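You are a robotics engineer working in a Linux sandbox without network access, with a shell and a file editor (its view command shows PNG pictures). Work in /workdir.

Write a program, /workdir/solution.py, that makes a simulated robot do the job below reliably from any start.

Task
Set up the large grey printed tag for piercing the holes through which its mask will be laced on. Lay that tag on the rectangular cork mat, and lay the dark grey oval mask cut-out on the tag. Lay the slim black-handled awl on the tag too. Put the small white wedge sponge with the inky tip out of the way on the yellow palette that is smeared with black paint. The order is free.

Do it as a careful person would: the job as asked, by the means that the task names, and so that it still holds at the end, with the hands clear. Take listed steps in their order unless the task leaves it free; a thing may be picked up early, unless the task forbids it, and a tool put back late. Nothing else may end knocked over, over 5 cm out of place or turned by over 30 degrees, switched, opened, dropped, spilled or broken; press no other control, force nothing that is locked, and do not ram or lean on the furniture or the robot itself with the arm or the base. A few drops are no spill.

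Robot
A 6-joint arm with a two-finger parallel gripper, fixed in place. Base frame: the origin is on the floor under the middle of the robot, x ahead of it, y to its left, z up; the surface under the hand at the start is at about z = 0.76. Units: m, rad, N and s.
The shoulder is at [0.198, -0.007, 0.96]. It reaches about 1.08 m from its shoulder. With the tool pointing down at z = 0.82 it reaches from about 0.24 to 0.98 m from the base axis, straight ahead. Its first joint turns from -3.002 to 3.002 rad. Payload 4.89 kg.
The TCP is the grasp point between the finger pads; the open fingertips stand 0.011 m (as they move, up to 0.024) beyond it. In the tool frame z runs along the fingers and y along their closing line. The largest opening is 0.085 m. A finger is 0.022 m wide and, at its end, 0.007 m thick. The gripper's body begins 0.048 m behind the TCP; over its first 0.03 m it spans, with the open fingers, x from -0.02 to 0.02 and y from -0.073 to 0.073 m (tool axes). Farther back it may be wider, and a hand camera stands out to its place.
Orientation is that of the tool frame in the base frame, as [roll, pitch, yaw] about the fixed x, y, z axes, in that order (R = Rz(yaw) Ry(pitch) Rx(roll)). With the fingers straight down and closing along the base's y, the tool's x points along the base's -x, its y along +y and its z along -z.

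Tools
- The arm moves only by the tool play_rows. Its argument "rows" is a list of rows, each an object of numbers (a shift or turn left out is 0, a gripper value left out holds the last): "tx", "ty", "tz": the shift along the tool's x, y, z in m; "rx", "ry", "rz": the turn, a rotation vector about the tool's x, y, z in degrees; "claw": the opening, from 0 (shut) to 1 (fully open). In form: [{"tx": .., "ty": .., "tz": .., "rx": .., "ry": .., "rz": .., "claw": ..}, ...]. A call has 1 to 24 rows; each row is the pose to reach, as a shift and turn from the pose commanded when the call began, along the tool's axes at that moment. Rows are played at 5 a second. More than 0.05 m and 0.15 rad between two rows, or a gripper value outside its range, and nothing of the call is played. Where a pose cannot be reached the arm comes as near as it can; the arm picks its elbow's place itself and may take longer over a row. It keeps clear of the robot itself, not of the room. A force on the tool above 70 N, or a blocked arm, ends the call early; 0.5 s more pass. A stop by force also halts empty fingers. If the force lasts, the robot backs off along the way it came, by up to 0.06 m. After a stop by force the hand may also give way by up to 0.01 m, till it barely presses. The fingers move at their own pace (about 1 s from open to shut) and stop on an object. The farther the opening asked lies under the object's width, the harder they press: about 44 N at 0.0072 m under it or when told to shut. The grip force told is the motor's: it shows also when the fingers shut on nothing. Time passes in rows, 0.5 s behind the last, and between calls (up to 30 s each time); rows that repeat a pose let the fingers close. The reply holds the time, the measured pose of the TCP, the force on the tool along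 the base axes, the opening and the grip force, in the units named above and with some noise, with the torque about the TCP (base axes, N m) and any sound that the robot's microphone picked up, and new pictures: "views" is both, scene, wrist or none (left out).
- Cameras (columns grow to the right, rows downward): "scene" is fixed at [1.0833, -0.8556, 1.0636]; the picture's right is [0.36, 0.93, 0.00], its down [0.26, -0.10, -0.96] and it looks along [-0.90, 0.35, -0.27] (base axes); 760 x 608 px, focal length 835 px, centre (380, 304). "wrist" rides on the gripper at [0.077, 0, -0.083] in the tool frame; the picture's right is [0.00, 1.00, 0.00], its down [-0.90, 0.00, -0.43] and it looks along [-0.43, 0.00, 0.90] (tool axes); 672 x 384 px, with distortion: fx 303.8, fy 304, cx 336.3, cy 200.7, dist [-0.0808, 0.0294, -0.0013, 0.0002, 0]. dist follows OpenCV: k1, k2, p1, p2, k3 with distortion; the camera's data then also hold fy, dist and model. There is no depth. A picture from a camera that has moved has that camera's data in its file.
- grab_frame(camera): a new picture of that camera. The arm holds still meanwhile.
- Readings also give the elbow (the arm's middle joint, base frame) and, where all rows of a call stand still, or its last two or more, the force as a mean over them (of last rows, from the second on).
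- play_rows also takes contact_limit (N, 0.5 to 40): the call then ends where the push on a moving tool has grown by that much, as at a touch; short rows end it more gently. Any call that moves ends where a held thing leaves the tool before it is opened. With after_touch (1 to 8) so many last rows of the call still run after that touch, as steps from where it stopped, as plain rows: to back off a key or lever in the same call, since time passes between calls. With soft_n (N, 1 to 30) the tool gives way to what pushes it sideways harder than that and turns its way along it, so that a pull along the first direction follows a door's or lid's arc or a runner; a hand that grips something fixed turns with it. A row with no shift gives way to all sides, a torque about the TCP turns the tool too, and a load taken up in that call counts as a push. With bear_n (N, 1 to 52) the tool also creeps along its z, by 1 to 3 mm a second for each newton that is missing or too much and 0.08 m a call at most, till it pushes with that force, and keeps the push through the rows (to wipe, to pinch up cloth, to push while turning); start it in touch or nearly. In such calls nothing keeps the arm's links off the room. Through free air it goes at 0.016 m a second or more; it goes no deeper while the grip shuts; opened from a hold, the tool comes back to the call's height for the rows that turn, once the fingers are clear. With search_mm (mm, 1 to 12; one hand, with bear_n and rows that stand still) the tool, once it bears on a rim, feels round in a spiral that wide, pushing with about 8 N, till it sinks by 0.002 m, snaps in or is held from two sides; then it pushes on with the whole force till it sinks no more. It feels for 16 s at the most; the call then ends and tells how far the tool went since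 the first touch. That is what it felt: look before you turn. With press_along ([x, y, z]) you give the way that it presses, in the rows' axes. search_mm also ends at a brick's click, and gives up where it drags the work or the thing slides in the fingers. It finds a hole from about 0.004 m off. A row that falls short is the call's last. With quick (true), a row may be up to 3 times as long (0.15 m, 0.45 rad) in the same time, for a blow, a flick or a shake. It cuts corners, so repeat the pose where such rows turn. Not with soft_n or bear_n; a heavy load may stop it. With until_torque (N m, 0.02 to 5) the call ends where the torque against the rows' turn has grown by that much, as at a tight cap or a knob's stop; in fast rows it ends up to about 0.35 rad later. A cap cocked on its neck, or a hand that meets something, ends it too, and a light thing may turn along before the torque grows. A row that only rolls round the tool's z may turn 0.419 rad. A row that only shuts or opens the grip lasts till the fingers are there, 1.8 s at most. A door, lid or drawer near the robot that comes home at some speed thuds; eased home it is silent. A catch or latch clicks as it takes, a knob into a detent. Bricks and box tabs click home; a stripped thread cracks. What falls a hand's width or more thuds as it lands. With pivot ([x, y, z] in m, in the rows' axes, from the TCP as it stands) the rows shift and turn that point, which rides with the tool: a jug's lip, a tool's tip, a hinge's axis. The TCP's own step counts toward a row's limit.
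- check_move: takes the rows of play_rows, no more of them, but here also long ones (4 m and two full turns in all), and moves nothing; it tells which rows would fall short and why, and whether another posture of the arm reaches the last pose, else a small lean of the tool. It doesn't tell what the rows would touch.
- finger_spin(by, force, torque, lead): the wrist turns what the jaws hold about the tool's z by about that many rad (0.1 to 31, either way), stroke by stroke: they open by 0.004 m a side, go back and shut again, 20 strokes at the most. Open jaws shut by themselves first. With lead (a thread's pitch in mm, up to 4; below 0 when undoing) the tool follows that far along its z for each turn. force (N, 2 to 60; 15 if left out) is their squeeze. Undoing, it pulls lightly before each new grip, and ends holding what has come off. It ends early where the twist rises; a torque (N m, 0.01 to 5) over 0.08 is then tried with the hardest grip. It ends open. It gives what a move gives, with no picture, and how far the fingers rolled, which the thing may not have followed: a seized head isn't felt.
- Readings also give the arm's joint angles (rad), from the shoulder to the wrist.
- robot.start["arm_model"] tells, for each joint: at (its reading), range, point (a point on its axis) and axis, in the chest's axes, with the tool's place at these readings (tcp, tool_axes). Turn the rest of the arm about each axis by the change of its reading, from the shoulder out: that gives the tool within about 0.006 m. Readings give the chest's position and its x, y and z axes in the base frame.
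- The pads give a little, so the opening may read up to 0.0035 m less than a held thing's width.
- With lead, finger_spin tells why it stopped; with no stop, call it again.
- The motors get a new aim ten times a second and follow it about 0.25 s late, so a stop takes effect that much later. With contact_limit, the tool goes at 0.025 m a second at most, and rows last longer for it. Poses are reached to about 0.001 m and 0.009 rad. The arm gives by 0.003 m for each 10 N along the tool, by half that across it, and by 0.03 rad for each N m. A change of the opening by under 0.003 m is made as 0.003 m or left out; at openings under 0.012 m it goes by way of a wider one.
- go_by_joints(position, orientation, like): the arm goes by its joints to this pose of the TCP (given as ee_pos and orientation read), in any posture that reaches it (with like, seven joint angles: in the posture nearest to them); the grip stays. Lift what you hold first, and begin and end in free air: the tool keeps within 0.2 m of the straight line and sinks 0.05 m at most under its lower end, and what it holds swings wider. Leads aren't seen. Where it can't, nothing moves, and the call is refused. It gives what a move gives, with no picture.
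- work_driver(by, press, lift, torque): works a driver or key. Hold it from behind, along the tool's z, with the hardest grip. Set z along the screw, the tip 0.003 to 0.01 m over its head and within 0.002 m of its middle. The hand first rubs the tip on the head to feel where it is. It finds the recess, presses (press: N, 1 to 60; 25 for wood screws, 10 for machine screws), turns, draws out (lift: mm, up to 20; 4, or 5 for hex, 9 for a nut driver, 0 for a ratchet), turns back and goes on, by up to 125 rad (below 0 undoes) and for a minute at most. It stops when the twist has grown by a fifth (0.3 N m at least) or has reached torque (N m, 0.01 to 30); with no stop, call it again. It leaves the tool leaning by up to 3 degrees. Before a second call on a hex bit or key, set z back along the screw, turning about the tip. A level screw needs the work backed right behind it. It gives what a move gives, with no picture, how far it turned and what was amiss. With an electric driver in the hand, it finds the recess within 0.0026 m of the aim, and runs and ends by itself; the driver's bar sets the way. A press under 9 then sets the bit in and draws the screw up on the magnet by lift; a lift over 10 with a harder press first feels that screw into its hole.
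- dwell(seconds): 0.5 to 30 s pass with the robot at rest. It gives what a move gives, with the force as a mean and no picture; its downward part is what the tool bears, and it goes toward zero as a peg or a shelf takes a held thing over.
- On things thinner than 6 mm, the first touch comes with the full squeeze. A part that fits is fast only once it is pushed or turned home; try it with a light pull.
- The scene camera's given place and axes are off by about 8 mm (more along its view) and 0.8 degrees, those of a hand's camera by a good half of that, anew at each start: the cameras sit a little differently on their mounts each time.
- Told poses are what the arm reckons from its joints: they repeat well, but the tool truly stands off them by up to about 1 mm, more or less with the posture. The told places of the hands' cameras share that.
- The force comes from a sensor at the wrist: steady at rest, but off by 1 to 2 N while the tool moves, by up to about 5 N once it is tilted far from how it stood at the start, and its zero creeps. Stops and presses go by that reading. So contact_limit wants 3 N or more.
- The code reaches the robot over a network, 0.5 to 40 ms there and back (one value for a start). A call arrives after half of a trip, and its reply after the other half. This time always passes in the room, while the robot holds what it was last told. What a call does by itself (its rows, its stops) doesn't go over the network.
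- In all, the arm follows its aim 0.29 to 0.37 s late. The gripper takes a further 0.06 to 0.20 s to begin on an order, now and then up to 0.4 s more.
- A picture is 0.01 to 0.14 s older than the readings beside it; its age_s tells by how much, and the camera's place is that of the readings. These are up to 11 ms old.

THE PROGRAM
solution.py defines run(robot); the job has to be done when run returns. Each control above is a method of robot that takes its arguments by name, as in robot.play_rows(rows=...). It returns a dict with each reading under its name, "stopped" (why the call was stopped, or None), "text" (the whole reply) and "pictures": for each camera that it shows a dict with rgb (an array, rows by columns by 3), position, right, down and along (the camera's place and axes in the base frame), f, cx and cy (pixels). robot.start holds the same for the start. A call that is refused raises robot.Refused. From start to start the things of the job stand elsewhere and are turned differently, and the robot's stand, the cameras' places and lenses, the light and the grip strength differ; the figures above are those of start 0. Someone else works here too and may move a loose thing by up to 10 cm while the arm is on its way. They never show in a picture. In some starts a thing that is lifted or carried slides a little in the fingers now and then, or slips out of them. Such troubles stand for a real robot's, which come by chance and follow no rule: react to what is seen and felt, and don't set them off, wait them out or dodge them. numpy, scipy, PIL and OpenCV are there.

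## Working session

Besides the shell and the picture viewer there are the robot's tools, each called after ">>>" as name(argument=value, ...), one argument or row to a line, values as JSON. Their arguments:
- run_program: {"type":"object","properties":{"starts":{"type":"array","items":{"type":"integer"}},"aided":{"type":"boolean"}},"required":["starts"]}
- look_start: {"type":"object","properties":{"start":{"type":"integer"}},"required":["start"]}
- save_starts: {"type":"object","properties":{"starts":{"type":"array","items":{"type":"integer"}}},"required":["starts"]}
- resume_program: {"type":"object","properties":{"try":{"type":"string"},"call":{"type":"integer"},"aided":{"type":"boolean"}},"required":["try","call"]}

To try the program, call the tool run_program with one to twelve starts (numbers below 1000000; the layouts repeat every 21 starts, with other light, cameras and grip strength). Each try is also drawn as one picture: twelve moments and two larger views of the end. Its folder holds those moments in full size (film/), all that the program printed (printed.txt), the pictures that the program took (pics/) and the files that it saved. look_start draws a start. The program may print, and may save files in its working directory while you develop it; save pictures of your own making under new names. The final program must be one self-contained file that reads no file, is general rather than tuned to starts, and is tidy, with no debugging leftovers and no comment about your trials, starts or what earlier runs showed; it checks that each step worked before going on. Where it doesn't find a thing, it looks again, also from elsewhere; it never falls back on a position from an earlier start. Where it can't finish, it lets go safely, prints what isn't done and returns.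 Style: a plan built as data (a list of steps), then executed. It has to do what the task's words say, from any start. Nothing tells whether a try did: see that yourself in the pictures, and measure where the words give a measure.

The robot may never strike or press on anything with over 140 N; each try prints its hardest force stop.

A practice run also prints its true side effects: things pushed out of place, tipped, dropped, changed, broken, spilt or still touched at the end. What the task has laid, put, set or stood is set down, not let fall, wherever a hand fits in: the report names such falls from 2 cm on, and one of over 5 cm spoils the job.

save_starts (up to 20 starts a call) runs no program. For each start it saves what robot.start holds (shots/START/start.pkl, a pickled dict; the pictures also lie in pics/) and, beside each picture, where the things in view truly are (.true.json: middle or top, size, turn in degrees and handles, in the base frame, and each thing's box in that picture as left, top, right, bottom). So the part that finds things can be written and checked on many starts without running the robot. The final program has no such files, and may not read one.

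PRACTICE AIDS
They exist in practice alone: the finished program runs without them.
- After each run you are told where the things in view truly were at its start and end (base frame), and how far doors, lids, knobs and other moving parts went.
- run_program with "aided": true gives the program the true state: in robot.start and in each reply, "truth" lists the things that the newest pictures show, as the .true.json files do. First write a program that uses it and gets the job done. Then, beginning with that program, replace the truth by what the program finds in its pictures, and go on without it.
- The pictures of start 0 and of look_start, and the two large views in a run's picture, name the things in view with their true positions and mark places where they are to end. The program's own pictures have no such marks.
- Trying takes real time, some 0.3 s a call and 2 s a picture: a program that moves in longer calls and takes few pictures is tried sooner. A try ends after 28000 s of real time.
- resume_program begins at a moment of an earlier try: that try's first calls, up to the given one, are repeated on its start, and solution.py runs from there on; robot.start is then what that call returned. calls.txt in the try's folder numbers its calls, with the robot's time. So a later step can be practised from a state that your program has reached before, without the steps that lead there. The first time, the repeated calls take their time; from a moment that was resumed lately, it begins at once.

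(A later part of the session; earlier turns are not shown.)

```bash
cd /workdir; cat dev/p6.py
```

```text
# ------------------------------------------------------ moving and looking

WANTED_ROOM = 0.014


def look_pose(point, height, yaw, opening, slant=np.zeros(3)):
    """The camera over the point, which then shows in the part of the picture that the fingers leave free."""
    axes = turn(slant) @ leaning(yaw, 0, 13)
    return Pose(point + turn(slant) @ UP * height - axes @ CAMERA_AT, axes, opening)


class Scout:
    """Travels over the table without touching anything, and keeps track of the things on it."""

    def __init__(self, robot):
        self.robot, self.arm = robot, Arm(robot)
        self.mount = np.zeros(6)
        self.bench = None
        self.grip = None
        self.fresh = []
        self.seen_in = {}
        self.alarms = {}
        scene = robot.start["pictures"]["scene"]
        ray = np.add(scene["along"], np.multiply(scene["down"], (0.6 * len(scene["rgb"]) - scene["cy"]) / scene["f"]))
        self.centre = scene["position"] + ray * (TABLE_GUESS - scene["position"][2]) / ray[2]

    @property
    def idle_opening(self):
        return self.grip.shut if self.grip else FULL_OPENING

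    def route(self, goal, floor, aside, late):
        """Up to the floor, across, and down.  A load goes with a bow to one side, and may do its turning late."""
        chain, start = self.arm.chain, self.arm.aim
        ends, (first, last) = zip(self.arm.raised(start, floor), self.arm.raised(goal, floor))
        middle = self.grip.load[:, :3].mean(0) if self.grip else np.zeros(3)
        line, rotation = ends[1].world(middle) - ends[0].world(middle), turn_between(start.axes, goal.axes)
        halfway = turn_between(start.axes @ turn(rotation / 2), chain.forward((first + last) / 2)[1])
        length, swing = np.linalg.norm(line) + 2 * abs(aside), np.abs(last - first).max() * late ** 0.5
        count = int(max(length / 0.025, swing / 0.11)) + 1
        way = [ends[0]]
        for part in np.arange(1, count) / count:
            at, axes = chain.forward(first + (last - first) * part ** late)[:2]
            if self.grip:
                axes = start.axes @ turn(rotation * part ** late) if np.linalg.norm(halfway) < 1.2 else axes
                bow = heading(bearing(line) + np.pi / 2) * aside * np.sin(np.pi * part)
                at = ends[0].world(middle) + line * part + bow - axes @ middle
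            way.append(Pose(at, axes, start.opening + (goal.opening - start.opening) * part))
        return way + [ends[1], goal]

    def clearance(self, pose, tops):
        """The least room around the hand and its load."""
        if not self.grip:
            return room(balls_at(pose), tops)
        balls = balls_at(pose, self.grip.load)
        return min(room(balls, tops), self.bench.over_table(balls))

    def overflight(self, way):
        """The cost of the load's hanging over what stands on the table; a card also has to keep off the litter."""
        bench, points = self.bench, np.array([pose.world(self.grip.load[:, :3]) for pose in way])
        if isinstance(self.grip, Bite):
            lengths = np.linalg.norm(np.diff(points, axis=0), axis=2).mean(1)
            return float(lengths @ bench.read(bench.perils, points[1:]).max(1))
        return 0.5 * float(np.mean(bench.read(bench.heights, points) > 0.013))

    def travel(self, goal):
        """An empty hand goes high over everything; a load stays low, and goes round what stands in its way."""
        start = self.arm.aim
        floor = min(start.at[2], goal.at[2])
        if not self.grip and gap(start.at, goal.at) > 0.03:
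            floor = max(floor, self.centre[2] + 0.14)
        tops = self.bench.obstacles(self.grip and self.grip.thing) if self.bench else np.zeros((0, 3))
        ends = [(pose.at, self.clearance(pose, tops) - 0.003) for pose in (start, goal)]
        shapes = {(0, 1): 0}
        if self.grip:
            lates = (1, 2.5, 5) if isinstance(self.grip, Bite) else (1,)
            shapes = {(bow, late): 0.3 * abs(bow) + 0.002 * late + self.overflight(self.route(goal, floor, bow, late))
                      for bow in np.arange(-6, 7) * 0.02 for late in lates}
        choices = [(lift + effort, lift, shape) for lift in np.arange(0, 0.2, 0.02) for shape, effort in shapes.items()]
        best, least_cost = None, np.inf
        for effort, lift, shape in sorted(choices):
            if effort >= least_cost:
                break
            way = self.route(goal, floor + lift, *shape)
            wanted = [min([0.018] + [spare + 0.15 * gap(pose.at, at) for at, spare in ends]) for pose in way]
            lack = max(np.subtract(wanted, [self.clearance(pose, tops) for pose in way]).max(), 0)
            if lack < 0.01 and effort + 25 * lack < least_cost:
                if not self.grip or all(self.arm.chain.solve(pose) is not None for pose in way[2:-1:2]):
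                    best, least_cost = way, effort + 25 * lack
                    chosen = shape[1], lift, shape[0]  #DEV
        if best is None:
            raise Trouble("there is no free way for the hand")
        dev('travel', np.round(goal.at, 3), 'late %.1f lift %.2f aside %.2f room %.3f' % (*chosen, min(self.clearance(p, tops) for p in best))) if self.grip else 0  #DEV
        self.arm.move(*best, stride=0.03 if self.grip else 0.045)
        self.arm.settle()

    def choose(self, options, *ignored, least=-0.003):
        """Of (cost, poses, result), the result with the best balance of cost and room that is in reach."""
        chain, tops = self.arm.chain, self.bench.obstacles(*ignored)
        best, best_value = None, -np.inf
        for cost, poses, result in sorted(options, key=lambda option: option[0]):
            if WANTED_ROOM - cost <= best_value:
                break
            poses = poses() if callable(poses) else poses
            spare = min([WANTED_ROOM] + [room(balls_at(pose), tops) for pose in poses])
            stops = sum(any(pose.is_near(stop, 0.05, 0.15) for pose in poses) for stop in self.arm.blocked)
            cost += 0.01 * stops
            if spare < least or stops > 2 or spare - cost <= best_value:
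                continue
            solutions = (chain.solve(pose, JOINT_SPARE) for pose in poses)
            angles = list(itertools.takewhile(lambda q: q is not None, solutions))
            if len(angles) == len(poses):
                wrists = np.vstack([chain.wrist_balls(q) for q in angles])
                cost += 0.008 * (np.ptp(angles, axis=0)[5] > np.pi)
                if spare - cost > best_value and min(room(wrists, tops), self.bench.over_table(wrists)) > 0:
                    best, best_value = result, spare - cost
                    self.why = 'room %.4f cost %.4f' % (spare, cost)  #DEV
        return best

    def picture(self):
        view = View(self.robot.grab_frame(camera="wrist")["pictures"]["wrist"], self.mount, self.arm.pose.opening)
        devshot(self, view)  #DEV
        return view

    def arc(self, farther, facing):
        """Six camera poses on an arc around the robot, about the part of the table that the scene camera faces."""
        chain, poses = self.arm.chain, []
        distance, middle = gap(self.centre, chain.base), bearing(self.centre - chain.base)
        for angle in middle + np.radians(np.arange(-35, 36, 2)):
            points = (chain.base + heading(angle) * (distance + farther - nearer) + UP * self.centre[2]
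                      for nearer in np.arange(0, 0.2, 0.02))
            choices = (look_pose(point, 0.36, angle + facing, self.idle_opening) for point in points)
            poses += itertools.islice(filter(chain.reaches, choices), 1)
        return [poses[round(index)] for index in np.linspace(0, len(poses) - 1, 6)] if poses else []

    def survey(self):
        """Pictures of the table from three arcs."""
        views = []
        for farther, facing in ((-0.16, 1.5 * np.pi), (0.03, np.pi), (0.2, 0.5 * np.pi)):
            poses = self.arc(farther, facing)
            if poses and gap(poses[-1].at, self.arm.aim.at) < gap(poses[0].at, self.arm.aim.at):
                poses.reverse()
            for pose in poses:
                self.travel(pose)
                views.append(self.picture())
        return views

    def touch_down(self, pose, deeper=0.012):
        """Lower the hand to just over the pose, then on until it meets something."""
        self.arm.move(pose.moved(UP * 0.009), stride=0.015)
        stopped = self.arm.play([pose.moved(-UP * deeper)], stride=0.002, contact_limit=3.5)
        if not stopped or "changed by" not in stopped:
            raise Trouble(stopped or "nothing was felt where the surface should be")

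    def feel_table(self):
        """The table's height, by a light touch on a bare spot; a second spot is tried if the first one surprises."""
        bench, touched = self.bench, []
        bare = ~bench.contours & (bench.litter == 0) & (bench.insets > 0.03)
        spots = bench.grid.points(ndimage.distance_transform_edt(bare) * bench.grid.pitch > 0.02, 10)
        for _ in range(2):
            poses = [standing(spot, downward(bearing(self.arm.chain.base - spot)), [0.03], bench.table + 0.015)
                     for spot in spots if all(gap(spot, other) > 0.1 for other in touched)]
            options = [(0.05 * gap(pose.at, self.centre), [pose.moved(UP * 0.04), pose], pose) for pose in poses]
            pose = self.choose(options)
            if pose is None:
                break
            self.travel(pose.moved(UP * 0.04))
            self.touch_down(pose, 0.03)
            touched.append(self.arm.pose.at - UP * finger_reach(pose.opening))
            self.arm.move(pose.moved(UP * 0.04))
            if abs(touched[0][2] - bench.table) < 0.002:
                break
        return min((point[2] for point in touched), default=bench.table)

    def chart(self, views):
        """Map the table anew and search it for the things whose places are not known."""
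        earlier, self.bench = self.bench, Bench(views, self.centre)
        known = earlier.places
        for thing in (MAT, PALETTE, TAG, MASK, AWL, SPONGE):
            place = known.get(thing) or self.bench.search(thing, views)
            devplace('survey', place)  #DEV
            if thing in known or place.score >= 0.8 * thing.least_score:
                self.bench.take_out(place)
                self.bench.places[thing] = place
        if known:
            self.bench.strewn = np.maximum(self.bench.strewn, earlier.strewn)
            self.bench.gather()

    def explore(self):
        """Learn the camera's mount, the table and the places of all things."""
        self.arm.leave_mast()
        self.arm.move(self.arm.raised(self.arm.aim, self.centre[2] + 0.24)[0].opened(FULL_OPENING))
        views = self.survey()
        self.mount[:] = calibrate(views, self.centre)
        self.bench = Bench(views, self.centre)
        self.centre = at_height(self.centre, self.feel_table())
        self.mount[:] = calibrate(views, self.centre)
        dev('table %.4f' % self.centre[2], np.round(self.mount, 4))  #DEV
        self.chart(views)

    def look(self, place, apart_from):
        """A picture of a place from above, taken well away from these earlier ones."""
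        outward = heading(bearing(place.at - self.arm.chain.base) - np.pi / 2)
        along = heading(bearing(place.at - self.arm.chain.base))
        slants = [outward * b for b in (0, 0.2, 0.4)]
        slants += [along * a + outward * b for a in (0.3, -0.3) for b in (0, 0.25)]
        height = 0.25 + 0.5 * place.thing.radius
        options = []
        for yaw, slant in itertools.product(np.radians(np.arange(0, 360, 15)), slants):
            pose = look_pose(place.at, height, yaw, self.idle_opening, slant)
            camera = pose.world(CAMERA_AT)
            breadth = np.abs((place.outline - place.at) @ heading(yaw)).max()
            cost = (0.02 * np.linalg.norm(slant) + 0.5 * max(breadth - 0.065, 0)
                    + 0.002 * np.linalg.norm(turn_between(self.arm.aim.axes, pose.axes))
                    + sum(max(0.12 - gap(camera, view.told_at), 0) for view in apart_from))
            options.append((cost, [pose], pose))
        pose = self.choose(options)
        if pose is None:
            raise Trouble(f"the camera cannot get over the {place.thing.name}")
        self.travel(pose)
        self.fresh.append(self.picture())
        return self.fresh[-1]

    def spot(self, expected, views, reach):
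        """The best fit near the expected place, at the height that the thing has there."""
        thing, bench = expected.thing, self.bench
        near, far = (find(thing, views[-1:], expected.at, radius) for radius in (0.012, reach))
        place = near if near.distance(expected) < 0.01 and near.score > 0.8 * far.score else far
        level = bench.level(thing, place.at)
        if thing is MASK and len(views) > 1:
            place = max((views[-1].slid(place, z) for z in np.arange(bench.table, bench.table + 0.08, 0.001)),
                        key=lambda p: likeness(views[-2:], p.outline, Grid(p.at + UP * thing.rise, 0.06, 0.001)) or 0)
            level = place.at[2] if bench.is_raised(place) else bench.level(thing, place.at)
        if abs(level - expected.at[2]) > 0.002:
            place = find(thing, views[-1:], views[-1].slid(place, level).at, 0.02)
        devplace('spot', place)  #DEV
        return views[-1].slid(place, level)

    def follow(self, expected):
        """A thing's place from a picture that shows all of it; looks from up to four sides.  None if it is gone."""
        thing, views, known = expected.thing, [], expected
        leniency = 0.35 if thing is MAT else 0.7    # for an unmoved thing; the tag may hide much of the mat's rim
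        for attempt in range(4):
            reusable = [view for view in self.fresh if not views and view.shows(expected)]
            views.append(reusable[-1] if reusable else self.look(expected, views))
            if thing is MASK and attempt == 0 and self.bench.is_raised(expected):
                views.append(self.look(expected, views))
            place = self.spot(expected, views, 0.13 if attempt < 2 else 0.2)
            shift = place.distance(known)
            if place.score >= thing.least_score * np.interp(shift, [0.01, 0.025], [leniency, 1]):
                if views[-1].shows(place) and (shift < 0.01 or thing is not MASK or len(views) > 1):
                    self.seen_in[thing] = views[-1]
                    return place
                expected = place
        return None

    def locate(self, thing):
        """Where a thing lies now.  Looks where it was, then from other sides, then all over the table."""
        place = self.follow(self.bench.places[thing]) if thing in self.bench.places else None
        if place is None:
            self.bench.places.pop(thing, None)
            self.chart(self.survey())
            place = self.follow(self.bench.places[thing]) if thing in self.bench.places else None
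        if place is None:
            raise Trouble(f"the {thing.name} is nowhere to be seen")
        self.bench.places[thing] = place
        return place

    def doubts(self, place, check, failed):
        """Whether a failed check counts: not if it has just given a false alarm at the same place."""
        earlier = self.alarms.pop((check, place.thing), None)
        if failed and not (earlier and earlier.distance(place) < 0.006):
            self.alarms[check, place.thing] = place
        return (check, place.thing) in self.alarms

    def confirm(self, thing):
        """A last look before touching: raises Trouble if the thing seems moved."""
        place = self.bench.places[thing]
        grid = Grid(place.at + UP * thing.rise, thing.radius + 0.02, 0.001)
        alike = likeness([self.seen_in[thing], self.picture()], place.outline, grid, slack=2)
        dev('confirm', thing.name, alike and round(alike, 2))  #DEV
        self.fresh = []
        if self.doubts(place, "place", alike is not None and alike < 0.3):
            raise Trouble(f"the {thing.name} has been moved")
```

```bash
cd /workdir; cat dev/p7.py; cat dev/hooks.py dev/tail.py
```

```text
# ---------------------------------------------------------------- handling

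PUSH_FORCE, DRAG_FORCE, FELT_FORCE = 3.5, 6.0, 0.45


@dataclass
class Step:
    """Lay one thing on another."""
    thing: Thing
    onto: Thing
    goals: object        # yields (cost, place) for the thing
    core: float          # share of the thing's outline that has to lie over the support

    def __str__(self):
        return f"lay the {self.thing.name} on the {self.onto.name}"


class Worker(Scout):
    """Takes things up and lays them down."""

    def feel_load(self):
        """Whether the load is in the fingers.  The soft sponge is squeezed a little more until it is felt."""
        arm, grip = self.arm, self.grip
        if grip.thing is not SPONGE:
            return arm.reading["opening"] > (0.008 if grip.thing is AWL else 0.00025)
        while arm.reading["finger_force"] < FELT_FORCE and grip.shut > 0.01:
            grip.shut -= 0.0035
            arm.play([arm.aim.opened(grip.shut)] * 3)
        return arm.reading["finger_force"] >= FELT_FORCE

    def awl_offset(self):
        """How far from its middle the awl is held, by where the black handle ends on the camera's side."""
        view, held = self.picture(), self.grip.pose
        along, across = np.meshgrid(np.arange(0.014, 0.086, 0.001), np.linspace(-0.004, 0.004, 7))
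        strip = np.dstack([along * np.sign(held.axes[0, 0]), across, np.full_like(along, 0.01)])
        light = np.median(view.sample(brightness(view.rgb), self.arm.pose.world((strip - held.at) @ held.axes)), 0)
        end = along[0, 2 + np.append(light[4:] - light[:-4] > 0.7, True).argmax()]
        dev('hold: end %.3f' % end, np.round(light[::3] - light[:8].min(), 1).tolist())  #DEV
        return abs(end - HANDLE_LENGTH / 2)

    def plan_transfer(self, place, grips, goals, *ignored, least=-0.003):
        """A grip and a goal such that the hand fits in at both ends, with at least this much room."""
        goals, options = sorted(goals, key=lambda goal: goal[0])[:120], []
        for grip in grips:
            taking, laying = [placed(pose, place) for pose in grip.taking()] if place else [], grip.laying()
            if not taking or self.choose([(0, taking, True)], grip.thing, *ignored, least=least):
                options += [(grip.cost + cost, functools.partial(both_ends, taking, laying, goal), (grip, goal))
                            for cost, goal in goals]
        return self.choose(options, grips[0].thing, *ignored, least=least) if grips else None

    def take(self, place, grip):
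        """Grip the thing, lift it a little, and check that it has come along."""
        arm = self.arm
        over, near, there = (placed(pose, place) for pose in grip.taking())
        self.travel(over)
        self.confirm(place.thing)
        if isinstance(grip, Pinch):
            arm.move(near, stride=0.02)
            arm.move(there, stride=0.005, contact_limit=6)
            arm.set_opening(grip.shut)
        else:
            arm.move(near.moved(UP * 0.025), stride=0.02)
            arm.move(near, there, stride=0.005, contact_limit=6)
            arm.move(*(placed(pose, place) for pose in grip.shutting(self.bench.is_raised(place))), stride=0.006)
        self.grip = grip
        if self.feel_load():
            arm.move(arm.aim.moved(UP * 0.028), stride=0.01)
        dev('took', place.thing.name, arm.reading['opening'], arm.reading['finger_force'])  #DEV
        if not self.feel_load():
            raise Trouble(f"the {place.thing.name} is not in the fingers")
        if place.thing is AWL and self.doubts(place, "hold", self.awl_offset() > 0.018):
            self.let_go()
            raise Trouble("the awl was taken off its middle")

    def lay(self, goal, support=None):
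        """Carry the load to the goal, lower it until it touches, and let go."""
        arm, grip = self.arm, self.grip
        aim = goal if isinstance(grip, Pinch) else grip.aimed(goal)
        self.travel(placed(grip.carrying, aim).moved(UP * 0.025))
        dev('over', goal.thing.name, arm.reading['opening'], arm.reading['finger_force'])  #DEV
        if not self.feel_load():
            raise Trouble(f"the {goal.thing.name} is no longer in the fingers")
        if support:
            self.confirm(support)
        there = placed(grip.carrying, aim)
        if isinstance(grip, Pinch):
            arm.move(there.moved(UP * 0.009), stride=0.015)
            arm.play([there], stride=0.002, contact_limit=3.5)
        else:
            self.touch_down(there)
        dev('touch dz %.4f' % (arm.pose.at[2] - there.at[2]), arm.reading['contact_force'])  #DEV
        self.bench.places[goal.thing], self.grip, self.fresh = goal, None, []
        if isinstance(grip, Pinch):
            arm.set_opening(grip.release)
            arm.move(arm.aim.moved(UP * 0.02), stride=0.005)
        else:
            arm.set_opening(grip.WIDE)
            arm.move(*(placed(pose, aim) for pose in grip.letting_down()), stride=0.004, swing=0.06)
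        arm.move(placed(grip.laying()[0 if isinstance(grip, Pinch) else -1], aim), stride=0.025)

    def move_thick(self, thing, goals, support=None):
        """The awl and the sponge are pinched from above."""
        place = self.locate(thing)
        plan = self.plan_transfer(place, list(pinches(thing)), goals)
        if plan is None:
            raise Trouble(f"the hand does not fit in at the {thing.name} or where it is to go")
        dev('plan', thing.name, self.why, 'grip cost %.4f' % plan[0].cost)  #DEV
        self.take(place, plan[0])
        self.lay(plan[1], support)

    def free_bites(self, place, margin):
        """The bites at which the lower finger passes the table by this margin."""
        return [bite for bite in bites(place.thing)
                if all(self.bench.over_table(balls_at(placed(pose, place))) > margin for pose in bite.taking()[1:])]

    def pushing(self, stretch):
        """The poses and the force that slide a card: from behind its rim, or by a drag on its face, on a bare track."""
        bench, place = self.bench, stretch[0]
        direction = bearing(place.own(stretch[-1].at))
        ahead, left, opening = heading(direction), heading(direction + np.pi / 2), 0.3 * max(place.thing.width, 0.06)
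        rear, tips = (place.thing.outline @ ahead[:2]).min(), np.outer([-1, 0, 1], left) * (opening / 2 + 0.007)
        styles = []
        for share, aside in itertools.product((0.4, 0, 0.7, -0.4, -0.7), (0, 0.02, -0.02, 0.05, -0.05)):
            point = ahead * rear * share + left * aside
            if place.depth(place.world(point + tips)).min() > 0.001:
                styles.append((0.01 + 0.004 * abs(share - 0.4) + 0.1 * abs(aside), [point] * 4, DRAG_FORCE))
        square = abs(np.sin(direction * (2 if place.thing is TAG else 1))) + abs(stretch[-1].yaw - place.yaw) < 0.001
        behind = place.world(np.vstack([ahead * (rear - back) + tips for back in (0.01, 0.03)]))
        if square and place.at[2] < bench.table + 0.004 and not bench.taken(behind, place.thing).any():
            styles.append((0, np.outer(rear - np.linspace(0.017, 0.011, 4), ahead), PUSH_FORCE))
        options = []
        for cost, points, force in styles:
            track = np.vstack([there.world(point + tips) for there, point in zip(stretch, points)])
            if bench.inset(track).min() <= 0:
                continue
            cost += 0.05 * bench.read(bench.litter, track).mean()
            for flip, tilt in itertools.product((0, np.pi), (0, 12, -12, 24, -24)):
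                axes = leaning(direction + flip, 0, tilt)
                way = [placed(standing(point, axes, [opening], 0), there) for there, point in zip(stretch, points)]
                poses = [way[0].moved(UP * 0.06)] + way
                options.append((cost + 0.0004 * abs(tilt) + 0.0001 * flip, poses, (way, force)))
        return self.choose(options, AWL, place.thing)

    def stroke(self, thing, way, force):
        """Move the fingertips along the table with a steady force on it, so that they neither ride up nor slip."""
        arm = self.arm
        self.travel(way[0].moved(UP * 0.06))
        unloaded = arm.reading["contact_force"][2]
        self.confirm(thing)
        if force:
            self.touch_down(way[0])
        else:
            arm.move(way[0], stride=0.005, contact_limit=6)
        for last, pose in zip(way, way[1:]):
            missing = force - (arm.reading["contact_force"][2] - unloaded)
            dev('   push F %.1f z %.4f' % (force - missing, arm.pose.at[2]))  #DEV
            pressed = arm.aim.moved(-UP * np.clip(0.0003 * missing, -0.001, 0.00035 * force))
            onward = pose.moved(UP * (pressed.at[2] - pose.at[2]))
            with contextlib.suppress(Slip):
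                arm.move(pressed, onward, stride=0.005, swing=0.04, contact_limit=force + 14)
            card, twist = self.bench.places[thing], turn_between(last.axes, pose.axes) @ last.axes[2]
            self.bench.places[thing] = Place(thing, card.at + pose.at - last.at, card.yaw + twist)
        lifted = arm.aim.moved(UP * 0.006 + 0.001 * heading(bearing(way[0].at - way[-1].at)))
        with contextlib.suppress(Slip):
            arm.move(lifted)
        arm.move(lifted.moved(UP * 0.06))

    def plan_slide(self, place, goals):
        """The cheapest slide to where the card can be taken: its first stroke, and the points that it needs clear."""
        bench, hazards = self.bench, self.bench.hazards(place)
        best, least_cost = None, np.inf
        for effort, end, margin in sorted(bench.brinks(place), key=lambda brink: brink[0]):
            if effort >= least_cost:
                break
            grips = self.free_bites(end, margin)
            roomy = self.plan_transfer(end, grips, goals, AWL, least=0.006)
            plan = roomy or self.plan_transfer(end, grips, goals, AWL)
            for extra, stretches in routes(place, end) if plan else []:
                cost, way = effort + extra + (0 if roomy else 0.5), sum(stretches, [])
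                insets = bench.inset([there.at for there in way])
                if cost >= least_cost or insets.min() < min(insets[0], insets[-1]) - 0.002:
                    continue
                swept = bench.grid.stencil(*(np.vstack([a.outline, b.outline]) for a, b in zip(way, way[1:])))
                cost += hazards[swept].sum()
                if cost < least_cost and all(map(self.pushing, stretches)):
                    hand = np.vstack([balls_at(placed(pose, end))[:, :3] for pose in plan[0].taking()])
                    needed = np.vstack([bench.grid.points(swept, 2), hand[hand[:, 2] < bench.table + 0.035]])
                    best, least_cost = (self.pushing(stretches[0]), needed), cost
                    why = 'slide cost %.1f effort %.1f extra %.2f to %s twist %.0f stretches %d F %.1f' % (cost, effort, extra, np.round(end.at[:2], 3), np.degrees(end.yaw - place.yaw), len(stretches), best[0][1])  #DEV
        if best is None:
            raise Trouble(f"there is no way to slide the {place.thing.name} to the table's edge")
        dev(why)  #DEV
        return best

    def in_the_way(self, points):
        """The awl or the sponge, if it lies on the table among these points."""
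        for thing in (AWL, SPONGE):
            place = self.bench.places.get(thing)
            if place and place.at[2] < self.bench.table + 0.004 and place.depth(points).max() > -0.14:
                place = self.locate(thing)
                if place.depth(points).max() > -0.014:
                    return place
        return None

    def move_card(self, thing, goals, support):
        """A card is taken where it overhangs; from the bare table it is first slid to the edge, a stretch at a time."""
        goals = list(goals)
        for _ in range(12):
            place = self.locate(thing)
            plan = self.plan_transfer(place, self.free_bites(place, 0.004), goals)
            if plan:
                dev('plan', thing.name, self.why, 'bite', round(np.degrees(plan[0].yaw + place.yaw)), round(plan[0].aside, 3), plan[0].side, 'lay', round(np.degrees(wrap(plan[0].yaw + plan[1].yaw))))  #DEV
                self.take(place, plan[0])
                return self.lay(plan[1], support)
            if self.bench.is_raised(place):
                break
            stroke, needed = self.plan_slide(place, goals)
            blocking = self.in_the_way(needed)
            if blocking:
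                self.move_thick(blocking.thing, out_of_the_way(self.bench, blocking, needed))
            else:
                self.stroke(thing, *stroke)
        raise Trouble(f"the fingers cannot get under the {thing.name}")

    def plan_shove(self, card, support):
        """A stroke that pushes a card farther onto its support.  The fingertips touch the table only if it does."""
        bench, options = self.bench, []
        force, floor = (0, bench.table + 0.003) if support.depth(card.at)[0] > 0.006 else (2.5, bench.table)
        for left, start, direction, length in shoves(card, support)[:30]:
            ahead = heading(direction)
            track = start + np.outer(np.linspace(0, length, 4), ahead)
            cost = 0.4 * left + 0.01 * force * np.mean(bench.read(bench.perils, track - ahead * 0.011) ** 2)
            for flip, tilt in itertools.product((0, np.pi), (0, 12, -12, 24, -24, 36, -36)):
                axes, behind = leaning(direction + flip, 0, tilt), ahead * 0.011 / np.cos(np.radians(tilt))
                way = [standing(front - behind, axes, [0.012], floor) for front in track]
                options.append((cost + 0.0002 * abs(tilt), [way[0].moved(UP * 0.06)] + way, (way, force)))
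        stroke = self.choose(options, card.thing, least=0.002)
        if stroke is None:
            raise Trouble(f"the hand cannot get at the {card.thing.name}'s rim")
        dev('shove', self.why, 'misfit %.3f angle %.0f length %.3f F %.1f' % (misfit(card, support), np.degrees(wrap(card.yaw - support.yaw, np.pi)), gap(stroke[0][0].at, stroke[0][-1].at), force))  #DEV
        return stroke

    def straighten(self, step):
        """A card that lies only partly on its support is pushed on, a stroke at a time."""
        for _ in range(4):
            if self.overhang(step) > 0.003:
                self.stroke(step.thing, *self.plan_shove(self.bench.places[step.thing], self.bench.places[step.onto]))

    def overhang(self, step):
        """How far the thing's core sticks out over its support, as the pictures show it now."""
        support, place = self.locate(step.onto), self.locate(step.thing)
        return -support.depth(place.world(step.thing.outline * step.core)).min()

    def advance(self, step):
        """One try at a step."""
        if self.grip and self.grip.thing is not step.thing:
            return self.let_go()
        support = self.locate(step.onto)
        if self.grip:
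            plan = self.plan_transfer(None, [self.grip], step.goals(self))
            return self.lay(plan[1], step.onto) if plan else self.let_go()
        if step.thing is TAG and support.depth(self.locate(TAG).filled()).max() > 0.01:
            return self.straighten(step)
        (self.move_card if step.thing in (TAG, MASK) else self.move_thick)(step.thing, step.goals(self), step.onto)

    def prepare(self):
        """Explore the table; returns what stands against that, or None."""
        for _ in range(3):
            try:
                return self.explore()
            except (Trouble, self.robot.Refused) as trouble:
                dev('TROUBLE', str(trouble)[:150])  #DEV
                problem = str(trouble)
                self.back_off()
        return problem

    def perform(self, step):
        """Work at a step until the pictures show it done; returns what stands against that, or None."""
        problem = None
        for attempt in range(10):
            try:
                places = self.bench.places
                near = all(thing in places for thing in (step.thing, step.onto)) and \
                    places[step.onto].depth(places[step.thing].at)[0] > -0.02
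                if near and not self.grip:
                    overhang = self.overhang(step)
                    dev('overhang', step.thing.name, round(overhang, 4))  #DEV
                    if overhang < 0.003 + 0.001 * attempt:
                        return None
                    problem = f"it sticks out by {overhang:.3f} m"
                if attempt < 9:
                    self.advance(step)
            except (Trouble, self.robot.Refused) as trouble:
                dev('TROUBLE', str(trouble)[:150])  #DEV
                problem = str(trouble)
                print(f"Setback while trying to {step}: {problem}")
                self.back_off()
        self.let_go()
        return problem or "it is not on there"

    def drop_grip(self):
        """The load has left the fingers: expect it on what lies under them."""
        aim, thing, self.grip = self.arm.aim, self.grip.thing, None
        below = aim.at + aim.axes[:, 2] * 0.03
        self.bench.places[thing] = Place(thing, at_height(below, self.bench.level(thing, below)), 0)

    def back_off(self):
        """After trouble: find out whether the load is still there, and rise clear."""
        arm, self.fresh = self.arm, []
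        arm.settle()
        if self.grip and not self.feel_load():
            self.drop_grip()
        if not self.grip:
            arm.play([arm.aim.opened(max(arm.aim.opening, 0.03))] * 2)
        floor = min(arm.aim.at[2] + (0.02 if self.grip else 0.06), self.centre[2] + 0.14)
        arm.play([arm.raised(arm.aim, floor)[0]], stride=0.01)

    def let_go(self):
        """Set a load down on whatever is under it."""
        arm = self.arm
        if self.grip:
            arm.play([arm.aim.moved(-UP * 0.2)], stride=0.002, contact_limit=3.5)
            arm.play([arm.aim.opened(max(arm.aim.opening + 0.016, 0.03))] * 3)
            self.drop_grip()
            self.back_off()


def both_ends(taking, laying, goal):
    """All poses of a transfer that have to be free and in reach."""
    return [placed(pose, goal) for pose in laying] + taking


# -------------------------------------------------------------------- plan

PLAN = [
    Step(TAG, MAT, square_on_mat, 0.9),
    Step(MASK, TAG, on_far_half, 0.6),
    Step(AWL, TAG, beside_mask, 0.6),
    Step(SPONGE, PALETTE, on_paint, 0.5),
]


def run(robot):
    """Do the plan's steps, then go through them once more to see that each still holds."""
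    worker = Worker(robot)
    problem = worker.prepare()
    if problem:
        print(f"Nothing is done ({problem}).")
        return
    problems = {}
    for step in PLAN + PLAN:
        dev('== %s  t=%s' % (step, worker.arm.reading['time_s']))  #DEV
        if not problems.get(step.thing):
            problems[step.thing] = "its support is not in place" if problems.get(step.onto) else worker.perform(step)
    for step in PLAN:
        if problems[step.thing]:
            print(f"Not done: {step} ({problems[step.thing]}).")

RNG=None
def rng(w):
    global RNG
    if RNG is None: RNG=np.random.default_rng(int(abs(w.robot.start['pictures']['scene']['position'][0])*1e7)+SEED)
    return RNG
_travel=Scout.travel
def travel(self,goal):
    if self.grip and self.grip.thing.name in DROP:
        lo,hi=DROP.pop(self.grip.thing.name); f=rng(self).uniform(lo,hi); dev('TEST drop at %.2f'%f)
        arm=self.arm; mv=arm.move
        def part(*way,**k):
            mv(*way[:max(1,int(len(way)*f))],**k); o=arm.aim
            arm.play([o.opened(0.05)]*4)
            if not isinstance(self.grip,Pinch):
                arm.play([arm.aim.moved(-arm.aim.axes[:,2]*0.05)],quick=True,stride=0.1)
            arm.play([arm.aim.opened(0)]*3)
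            raise Trouble('test: the held thing left the tool')
        arm.move=part
        try: _travel(self,goal)
        finally: del arm.move
    _travel(self,goal)
Scout.travel=travel
_explore=Scout.explore
def explore(self):
    _explore(self)
    if SHOVE:
        p=self.bench.places[TAG]; r=rng(self)
        while 1:
            sh=heading(r.uniform(0,6.28))*r.uniform(0.05,0.11); a=r.uniform(-1,1)*SHOVE
            q=Place(TAG,p.at+sh,p.yaw+a)
            if not self.bench.taken(q.filled(),TAG).any(): break
        dev('TEST shove',np.round(sh,3),round(np.degrees(a)))
        first=standing(p.at,downward(p.yaw+np.pi/2),[0.04],p.at[2])
        if not self.arm.chain.reaches(first): first=standing(p.at,downward(p.yaw-np.pi/2),[0.04],p.at[2])
        self.travel(first.moved(UP*0.06)); self.touch_down(first); o=self.arm.aim.moved(-UP*0.004)
        e=Pose(o.at+sh,turn(UP*a)@o.axes,o.opening)
        for _ in range(4):
            if not self.arm.play([e],stride=0.005,swing=0.04): break
        self.arm.play([self.arm.aim.moved(UP*0.01)]); self.arm.move(self.arm.aim.moved(UP*0.07))
Scout.explore=explore

RESUME=None
_init=Scout.__init__
def init(self,robot):
    if RESUME is None: return _init(self,robot)
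    now=robot.start; robot.start=pickle.load(open('/workdir/shots/%d/start.pkl'%(RESUME%21),'rb')); _init(self,robot)
    self.arm.reading=now; self.arm.aim=self.arm.pose
Scout.__init__=init

def only_look():
    global _run
    def _run(robot):
        w=Worker(robot); w.prepare()
        t=TRUTH[NAMES['mask']]; c=np.array(t['centre']); dev('truth',t)
        p=Place(MASK,c,0); v=w.look(p,[]); w.look(p,[v])

TOPPLE=0
_take=Worker.take
def take(self,place,grip):
    global TOPPLE
    _take(self,place,grip)
    if place.thing is SPONGE and TOPPLE:
        TOPPLE-=1; arm=self.arm; r=rng(self)
        o=arm.aim.moved(np.array([0.09,0.09,0.035])); arm.move(o)
        for yaw in r.permutation(np.arange(0,360,20)):
            s=r.choice([-1,1]); ax=turn(UP*np.radians(yaw))@turn(heading(place.yaw)*s*np.radians(62))@o.axes
            at=np.array([o.at[0]+r.uniform(-.02,.08),o.at[1]+r.uniform(-.02,.06),self.bench.table+0.045]); p=Pose(at,ax,o.opening)
            if self.choose([(0,[p,p.opened(0.045),p.moved(UP*0.06)],True)],SPONGE,least=0.005) and self.bench.over_table(balls_at(p.opened(0.045)))>0.003 and abs(wrap(np.radians(yaw)))<1.8: break
        dev('TEST topple',yaw,s); arm.move(o.moved(UP*0.05),p.moved(UP*0.06),p); arm.set_opening(0.045); arm.move(arm.aim.moved(-ax[:,2]*0.04)); arm.set_opening(0.0195)
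        raise Trouble('test: toppled')
Worker.take=take

OFFSET=[]
_take2=Worker.take
def take2(self,place,grip):
    if place.thing is AWL and OFFSET:
        d=OFFSET.pop(0); dev('TEST offset',d); place=place.moved(heading(place.yaw)*d)
    _take2(self,place,grip)
Worker.take=take2

# ---- dev logging
import pickle, traceback
EXCL=None
OUT=open('out.txt','w'); LOG=[]; TRUTH={}; NOW={}
NAMES=dict(tag='printed tag',mat='cork piercing mat',mask='mask cut-out',awl='awl',sponge='wedge sponge',palette='paint palette')
def dev(*x): print(*x,file=OUT,flush=True)
def devshot(w,view): LOG[-1].update(pos=w.arm.pose.at,rot=w.arm.pose.axes,opening=w.arm.pose.opening,mount=w.mount.copy(),tag='survey' if w.bench is None else 'look'); w.bench and dev('  pic',len(LOG)-1)
def devplace(label,p):
    t=TRUTH.get(NAMES[p.thing.name]); e=''
    if t: e='err %.0fmm'%(1000*gap(p.at,t.get('centre',t.get('top'))))
    dev('  %s %s %.2f'%(label,p.thing.name,p.score),np.round(p.at,4),'%.0f'%np.degrees(wrap(p.yaw)),e)
class Spy:
    def __init__(s,r): s.r=r; s.start=r.start; s.Refused=r.Refused; s.n=0
    def __getattr__(s,k):
        def call(**kw):
            rep=getattr(s.r,k)(**kw); s.n+=1
            if rep.get('stopped') and 'changed by' not in rep['stopped']: dev('  STOP call',s.n,rep['stopped'][:200])
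            if 'out of reach' in rep.get('text','') or 'short' in rep.get('text',''): dev('  SHORT call',s.n,rep['joint angles'],rep['text'][:400].replace('\n',' | '))
            if k=='grab_frame': LOG.append(dict(pic=rep['pictures'][kw['camera']],truth=rep.get('truth'),call=s.n))
            for t in rep.get('truth') or []:
                n=t['name']
                if n=='blank tag' or 'top' in t and n!='cork piercing mat' or 'centre' in t and n=='cork piercing mat': continue
                c=np.array(t.get('centre',t.get('top')))
                if k=='grab_frame' or 'play' in k:
                    o=NOW.get(n)
                    if o is None: NOW[n]=c
                    elif np.linalg.norm(o-c)>0.004 and k=='grab_frame': dev('     [moved call %d] %s'%(s.n,n),o,'->',c,t.get('yaw'),t.get('tilt')); NOW[n]=c
                TRUTH[n]=t
            return rep
        return call
DROP={}; SHOVE=False
#HOOKS
_run=run
def run(robot):
    try: _run(Spy(robot))
    except Exception: dev(traceback.format_exc()); print('CRASH',traceback.format_exc()[-300:])
    for l in LOG: l['pic']=dict(l['pic'],rgb=cv2.imencode('.jpg',np.ascontiguousarray(l['pic']['rgb']),[cv2.IMWRITE_JPEG_QUALITY,99,cv2.IMWRITE_JPEG_SAMPLING_FACTOR,cv2.IMWRITE_JPEG_SAMPLING_FACTOR_444])[1])
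    pickle.dump(LOG,open('log.pkl','wb'))
```

```bash
cd /workdir; cat dev/carry.py dev/slides.py dev/lib.py; ls dev/cache | head -30; time python3 dev/carry.py 173 176 251 254 255 185
```

```text
exec(open('/workdir/dev/lib.py').read())
ims=[]
for n in sys.argv[1:]:
    w,d=cached(n); b=w.bench; st=d['T']['leaf stencil']
    im=d['rgb'].astype(np.float32); a=0.25*np.minimum(b.perils,2)[...,None]; im=cv2.resize((im*(1-a)+a*[255,0,255]).astype(np.uint8),None,fx=1.6,fy=1.6)
    px=lambda P:np.rint(b.grid.pixel(P)*1.6).astype(np.int32)
    cv2.polylines(im,[px(np.array(st['corners']))],True,(255,0,0))
    got=[]; w.arm.move=lambda *way,**k:got.append(way); w.arm.settle=lambda:0
    t=b.places[TAG]; u=heading(t.yaw)*np.sign(heading(t.yaw)[1]); b.places[TAG]=t.moved(u*0.208); b.places.pop(AWL)
    for thing,goals,col in ((TAG,square_on_mat,(0,130,0)),(MASK,on_far_half,(0,0,255))):
        place=b.places[thing]; w.grip=None
        grip,goal=w.plan_transfer(place,w.free_bites(place,0.004),list(goals(w))); w.grip=grip
        w.arm.aim=placed(grip.shutting(thing is MASK)[-1],place).moved(UP*0.028); t0=time.time()
        w.travel(placed(grip.carrying,grip.aimed(goal)).moved(UP*0.025)); print(n,thing.name,'%.1fs'%(time.time()-t0)); b.places[thing]=goal
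        for p in got[-1][::3]: cv2.polylines(im,[cv2.convexHull(px(p.world(grip.load[:,:3])))],True,col)
    x,y=px(np.array(st['centre'])); ims.append(im[y-50:y+310,x-270:x+210])
save('/tmp/t.png',tile(ims,3))
exec(open('/workdir/dev/lib.py').read())
cv2.setNumThreads(1)
said=[]; dev=lambda *a:said.append(' '.join(map(str,a)))
mode=sys.argv[1]
for fn in sorted(glob.glob('/workdir/dev/cache/*.pkl')):
    n=fn[-7:-4]
    if mode=='drop' and n not in ('173','251','254'): continue
    w,d=cached(n); b=w.bench; t=b.places[TAG]; goals=list(square_on_mat(w)); K=np.array(d['T']['leaf stencil']['corners'])
    if mode=='normal':
        w.plan_slide(t,goals); print(n,said[-1][6:].split(' to ')[0],said[-1].split('twist')[1],end=' | '); continue
    edge=np.vstack([K[2]+(K[3]-K[2])*s for s in np.linspace(0,1,40)]+[K[0]+(K[3]-K[0])*s for s in np.linspace(0,1,20)])
    for off,yaw in (((0.03,-0.02),-33),((0.07,-0.045),-25),((0.11,-0.065),-15),((0.09,-0.025),0),((0.06,0.0),0)):
        p=Place(TAG,t.at+[*off,0],np.radians(yaw)); log=[]; t0=time.time(); first=-p.depth(edge).max()
        for i in range(8):
            b.places[TAG]=p
            if w.plan_transfer(p,w.free_bites(p,0.004),goals,AWL): break
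            (way,force),need=w.plan_slide(p,goals); seq=[p]
            for a,c in zip(way,way[1:]):
                tw=turn_between(a.axes,c.axes)@a.axes[2]; q=seq[-1]; seq.append(Place(TAG,c.at+turn(UP*tw)@(q.at-a.at),q.yaw+tw))
            if force<5: seq[-1]=seq[-1].moved(-(seq[-1].at-p.at)/np.linalg.norm(seq[-1].at-p.at)*0.006)
            p=seq[-1]; p.at[2]=0.76; log.append('%s%.0f'%('P' if force<5 else 'D',1000*min(-q.depth(edge).max() for q in seq[1:])))
        print(n,off,yaw,'gap %.0f:'%(1000*first),' '.join(log),'%.0fs'%(time.time()-t0))
import pickle, glob, time, sys, os
for f in sorted(glob.glob('/workdir/dev/p[0-9].py')):
    if os.path.basename(f)<=os.environ.get('UPTO','p9.py'): exec(compile(open(f).read(),f,'exec'))
RUNS=sorted(glob.glob('/workdir/runs/011_*'))+['/workdir/runs/010_start20']
def load(run, cal=True):
    L=pickle.load(open(run+'/log.pkl','rb')); mount=np.zeros(6); T={}
    for l in L:
        l['view']=View(l['pic'],mount,l['opening'])
        l['T']={t['name']:t for t in (l.get('truth') or []) if not (t['name'] in ('printed tag','paint palette') and 'top' in t)}
        if l['tag']=='survey': T.update(l['T'])
    z=0.76
    if cal:
        if not os.path.exists(run+'/cal.pkl'):
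            pickle.dump(calibrate([l['view'] for l in L if l['tag']=='survey'], np.array([0.38,-0.58,0.76])),open(run+'/cal.pkl','wb'))
        mount[:]=pickle.load(open(run+'/cal.pkl','rb'))
    return L,T,z
def save(name,im): cv2.imwrite(name,np.clip(im,0,255).astype(np.uint8)[...,::-1] if im.ndim==3 else np.clip(im,0,255).astype(np.uint8))
def tile(ims,cols):
    ims=list(ims)
    while len(ims)%cols: ims.append(ims[0]*0)
    return np.vstack([np.hstack(ims[i:i+cols]) for i in range(0,len(ims),cols)])
NAMES=dict(tag='printed tag',mat='cork piercing mat',mask='mask cut-out',awl='awl',sponge='wedge sponge',palette='paint palette')
def tpose(T,k):
    t=T.get(NAMES[k])
    if t is None: return None
    c=np.array(t.get('centre',t.get('top')),float)
    if k=='sponge':
        K=np.array(t['corners']); y=bearing(K[0]-K[3]+K[1]-K[2])
    else: y=np.radians(t['yaw']+(90 if k in('tag','mask') else 0))
    return c,y
def patch(v,c,y,hx,hy,res):
    u,w=np.meshgrid(np.arange(-hx,hx,res),np.arange(hy,-hy,-res))
    r,s=v.sample(c+u[...,None]*heading(y)+w[...,None]*heading(y+np.pi/2)); r[~s]*=0.5
    r[len(r)//2,::8]=(0,255,0); r[::8,r.shape[1]//2]=(0,255,0)
    return r
EXCL=None
TH=dict(tag=TAG,mat=MAT,mask=MASK,awl=AWL,sponge=SPONGE,palette=PALETTE)
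def tplace(T,k):
    p=tpose(T,k)
    if p is None: return None
    c,y=p; t=T[NAMES[k]]
    z=t['foot_top_z'][0] if 'foot_top_z' in t else (0.76 if k=='mat' else t['top_z']-0.019)
    return Place(TH[k],at_height(c,z),y+(np.radians(-45) if k=='palette' else 0))
def both(k,V,centre,reach,t):
    global EXCL
    EXCL=None; p=find(TH[k],V,at_height(centre,t.at[2]),reach); EXCL=t.at; q=find(TH[k],V,at_height(centre,t.at[2]),reach); EXCL=None
    return p,q
def crop(V,p,half=0.06,pitch=0.0006):
    g=Grid(p.at+UP*p.thing.rise,half,pitch)
    st=np.array([np.where(s[...,None],a,np.nan) for a,s in [v.level(g) for v in V]])
    import warnings; warnings.simplefilter('ignore')
    rgb=np.nan_to_num(np.nanmedian(st,0)).astype(np.uint8).copy()
    cv2.polylines(rgb,[np.rint(g.pixel(p.outline)).astype(np.int32)],True,(0,255,0)); cv2.putText(rgb,'%.2f'%p.score,(2,14),0,0.5,(0,255,255),1)
    return rgb
RUNS2=sorted(glob.glob('/workdir/runs/014_*'))
def dev(*a): print(*a)
def devplace(label,p): print(' ',label,p.thing.name,'%.2f'%p.score,np.round(p.at,4),'%.0f'%np.degrees(wrap(p.yaw)))
def devshot(*a): pass
class FakeRobot:
    def __init__(s,n): s.start=pickle.load(open(f'/workdir/shots/{n%21}/start.pkl','rb'))
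def offline(run,redo=False):
    """Worker with the bench of a run"""
    run=glob.glob('/workdir/runs/'+run+'*')[0]
    L=readlog(run); w=Worker(FakeRobot(int(run.split('start')[1])))
    w.mount[:]=L[-1]['mount']
    for l in L: l['view']=View(l['pic'],w.mount,l['opening'])
    V=[l['view'] for l in L if l['tag']=='survey']
    w.centre[2]=float(open(run+'/out.txt').readline().split()[1])
    f=run+'/bench.pkl'
    if redo or not os.path.exists(f):
        w.bench=Bench(V,w.centre)
        for thing in (MAT, PALETTE, TAG, MASK, AWL, SPONGE):
            place = w.bench.search(thing, V); devplace('survey',place)
            if place.score >= thing.least_score: w.bench.take_out(place); w.bench.places[thing] = place
        b=w.bench; d=dict(b.__dict__); d['places']={t.name:(p.at,p.yaw,p.score) for t,p in b.places.items()}; d['grid']=b.grid.__dict__
        pickle.dump(d,open(f,'wb'))
    d=pickle.load(open(f,'rb')); b=w.bench=Bench.__new__(Bench); b.__dict__.update(d); b.grid=Grid(**d['grid'])
    b.places={TH[k]:Place(TH[k],*v) for k,v in d['places'].items()}
    return w,L,V
def benchpic(w,V,name='/tmp/b.png',extra=None):
    b=w.bench; g=Grid(b.grid.centre,b.grid.half,0.001)
    st=np.array([np.where(s[...,None],a,np.nan) for a,s in [v.level(g) for v in V]],np.float16)
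    import warnings; warnings.simplefilter('ignore')
    rgb=np.nan_to_num(np.nanmedian(st,0)).astype(np.uint8).copy()
    for p in b.clutter:
        c=cv2.applyColorMap(np.uint8([[min((p[2]-b.table)/0.15,1)*255]]),cv2.COLORMAP_JET)[0,0][::-1]
        cv2.circle(rgb,tuple(np.rint(g.pixel(p)).astype(int).tolist()),1,c.tolist(),-1)
    for p in b.places.values(): cv2.polylines(rgb,[np.rint(g.pixel(p.outline)).astype(np.int32)],True,(0,255,0))
    if extra is not None:
        for p in extra: cv2.circle(rgb,tuple(np.rint(g.pixel(p)).astype(int).tolist()),1,(255,0,255),-1)
    save(name,rgb)
def scatter(title,*sets,size=420,equal=True):
    P=np.vstack([s for s,_ in sets]); lo,hi=P.min(0),P.max(0); sp=(hi-lo)*1.05
    if equal: sp[:]=sp.max()
    im=np.full((size,size,3),255,np.uint8)
    for S,col in sets:
        for p in S: u=(p-lo)/sp*(size-20)+10; cv2.circle(im,(int(u[0]),size-int(u[1])),1+(col[0]>0),col,-1)
    cv2.putText(im,'%s x%.2f..%.2f y%.2f..%.2f'%(title,lo[0],lo[0]+sp[0],lo[1],lo[1]+sp[1]),(4,14),0,0.45,(0,0,0),1)
    return im

def readlog(run):
    L=pickle.load(open(run+'/log.pkl','rb'))
    for l in L:
        if l['pic']['rgb'].ndim<3: l['pic']['rgb']=cv2.imdecode(l['pic']['rgb'],1)
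    return L

import json
def plain(run):
    """views of a final-build run, by call number"""
    run=glob.glob('/workdir/runs/'+run+'*')[0]
    G=[int(l.split()[0]) for l in open(run+'/calls.txt') if 'grab_frame' in l]
    F=sorted(glob.glob(run+'/pics/*_wrist.png'))[1:]
    mount=np.zeros(6); V={}
    for c,f in zip(G,F):
        p=json.load(open(f[:-3]+'json')); p['rgb']=cv2.imread(f)[...,::-1]
        V[c]=View(p,mount,FULL_OPENING)
    S=list(V.values())[:18]
    centre=Scout(FakeRobot(int(run.split('start')[1]))).centre
    if not os.path.exists(run+'/cal.pkl'): pickle.dump(calibrate(S,centre),open(run+'/cal.pkl','wb'))
    mount[:]=pickle.load(open(run+'/cal.pkl','rb'))
    return V,S,centre

def cached(n):
    """Worker with a bench from the cache, things at their true places"""
    global cues,relief
    d=pickle.load(open('/workdir/dev/cache/%s.pkl'%n,'rb')); keep=cues,relief
    cues,relief=(lambda v,g:d['maps']),(lambda v,g:d['relief'].copy())
    w=Worker(FakeRobot(int(n))); w.bench=b=Bench([],d['c']); cues,relief=keep
    for k in ('mat','palette','tag','mask','awl','sponge'):
        p=tplace(d['T'],k); p.at[2]=0.803 if k=='mask' else 0.76
        b.take_out(p); b.places[p.thing]=p
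    return w,d
160.pkl
166.pkl
168.pkl
173.pkl
175.pkl
176.pkl
177.pkl
178.pkl
179.pkl
180.pkl
181.pkl
182.pkl
183.pkl
185.pkl
250.pkl
251.pkl
252.pkl
253.pkl
254.pkl
255.pkl
travel [ 0.607 -0.622  0.857] late 5.0 lift 0.00 aside -0.04 room 0.026
173 tag 0.3s
travel [ 0.694 -0.605  0.85 ] late 1.0 lift 0.02 aside 0.08 room 0.024
173 mask 0.3s
travel [ 0.678 -0.622  0.857] late 2.5 lift 0.00 aside -0.06 room 0.026
176 tag 0.2s
travel [ 0.721 -0.637  0.85 ] late 1.0 lift 0.00 aside 0.04 room 0.022
176 mask 0.2s
travel [ 0.607 -0.551  0.857] late 5.0 lift 0.00 aside -0.04 room 0.026
251 tag 0.2s
travel [ 0.66  -0.577  0.85 ] late 1.0 lift 0.00 aside 0.04 room 0.019
251 mask 0.2s
travel [ 0.678 -0.622  0.857] late 2.5 lift 0.00 aside -0.06 room 0.026
254 tag 0.2s
travel [ 0.758 -0.6    0.85 ] late 1.0 lift 0.02 aside 0.08 room 0.025
254 mask 0.2s
travel [ 0.607 -0.622  0.857] late 2.5 lift 0.00 aside -0.06 room 0.026
255 tag 0.2s
travel [ 0.687 -0.6    0.85 ] late 1.0 lift 0.00 aside 0.04 room 0.020
255 mask 0.2s
travel [ 0.607 -0.622  0.857] late 5.0 lift 0.00 aside -0.04 room 0.026
185 tag 0.3s
travel [ 0.694 -0.605  0.85 ] late 1.0 lift 0.00 aside 0.04 room 0.019
185 mask 0.3s
real	0m15.367s
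user	0m15.446s
sys	0m0.084s
```

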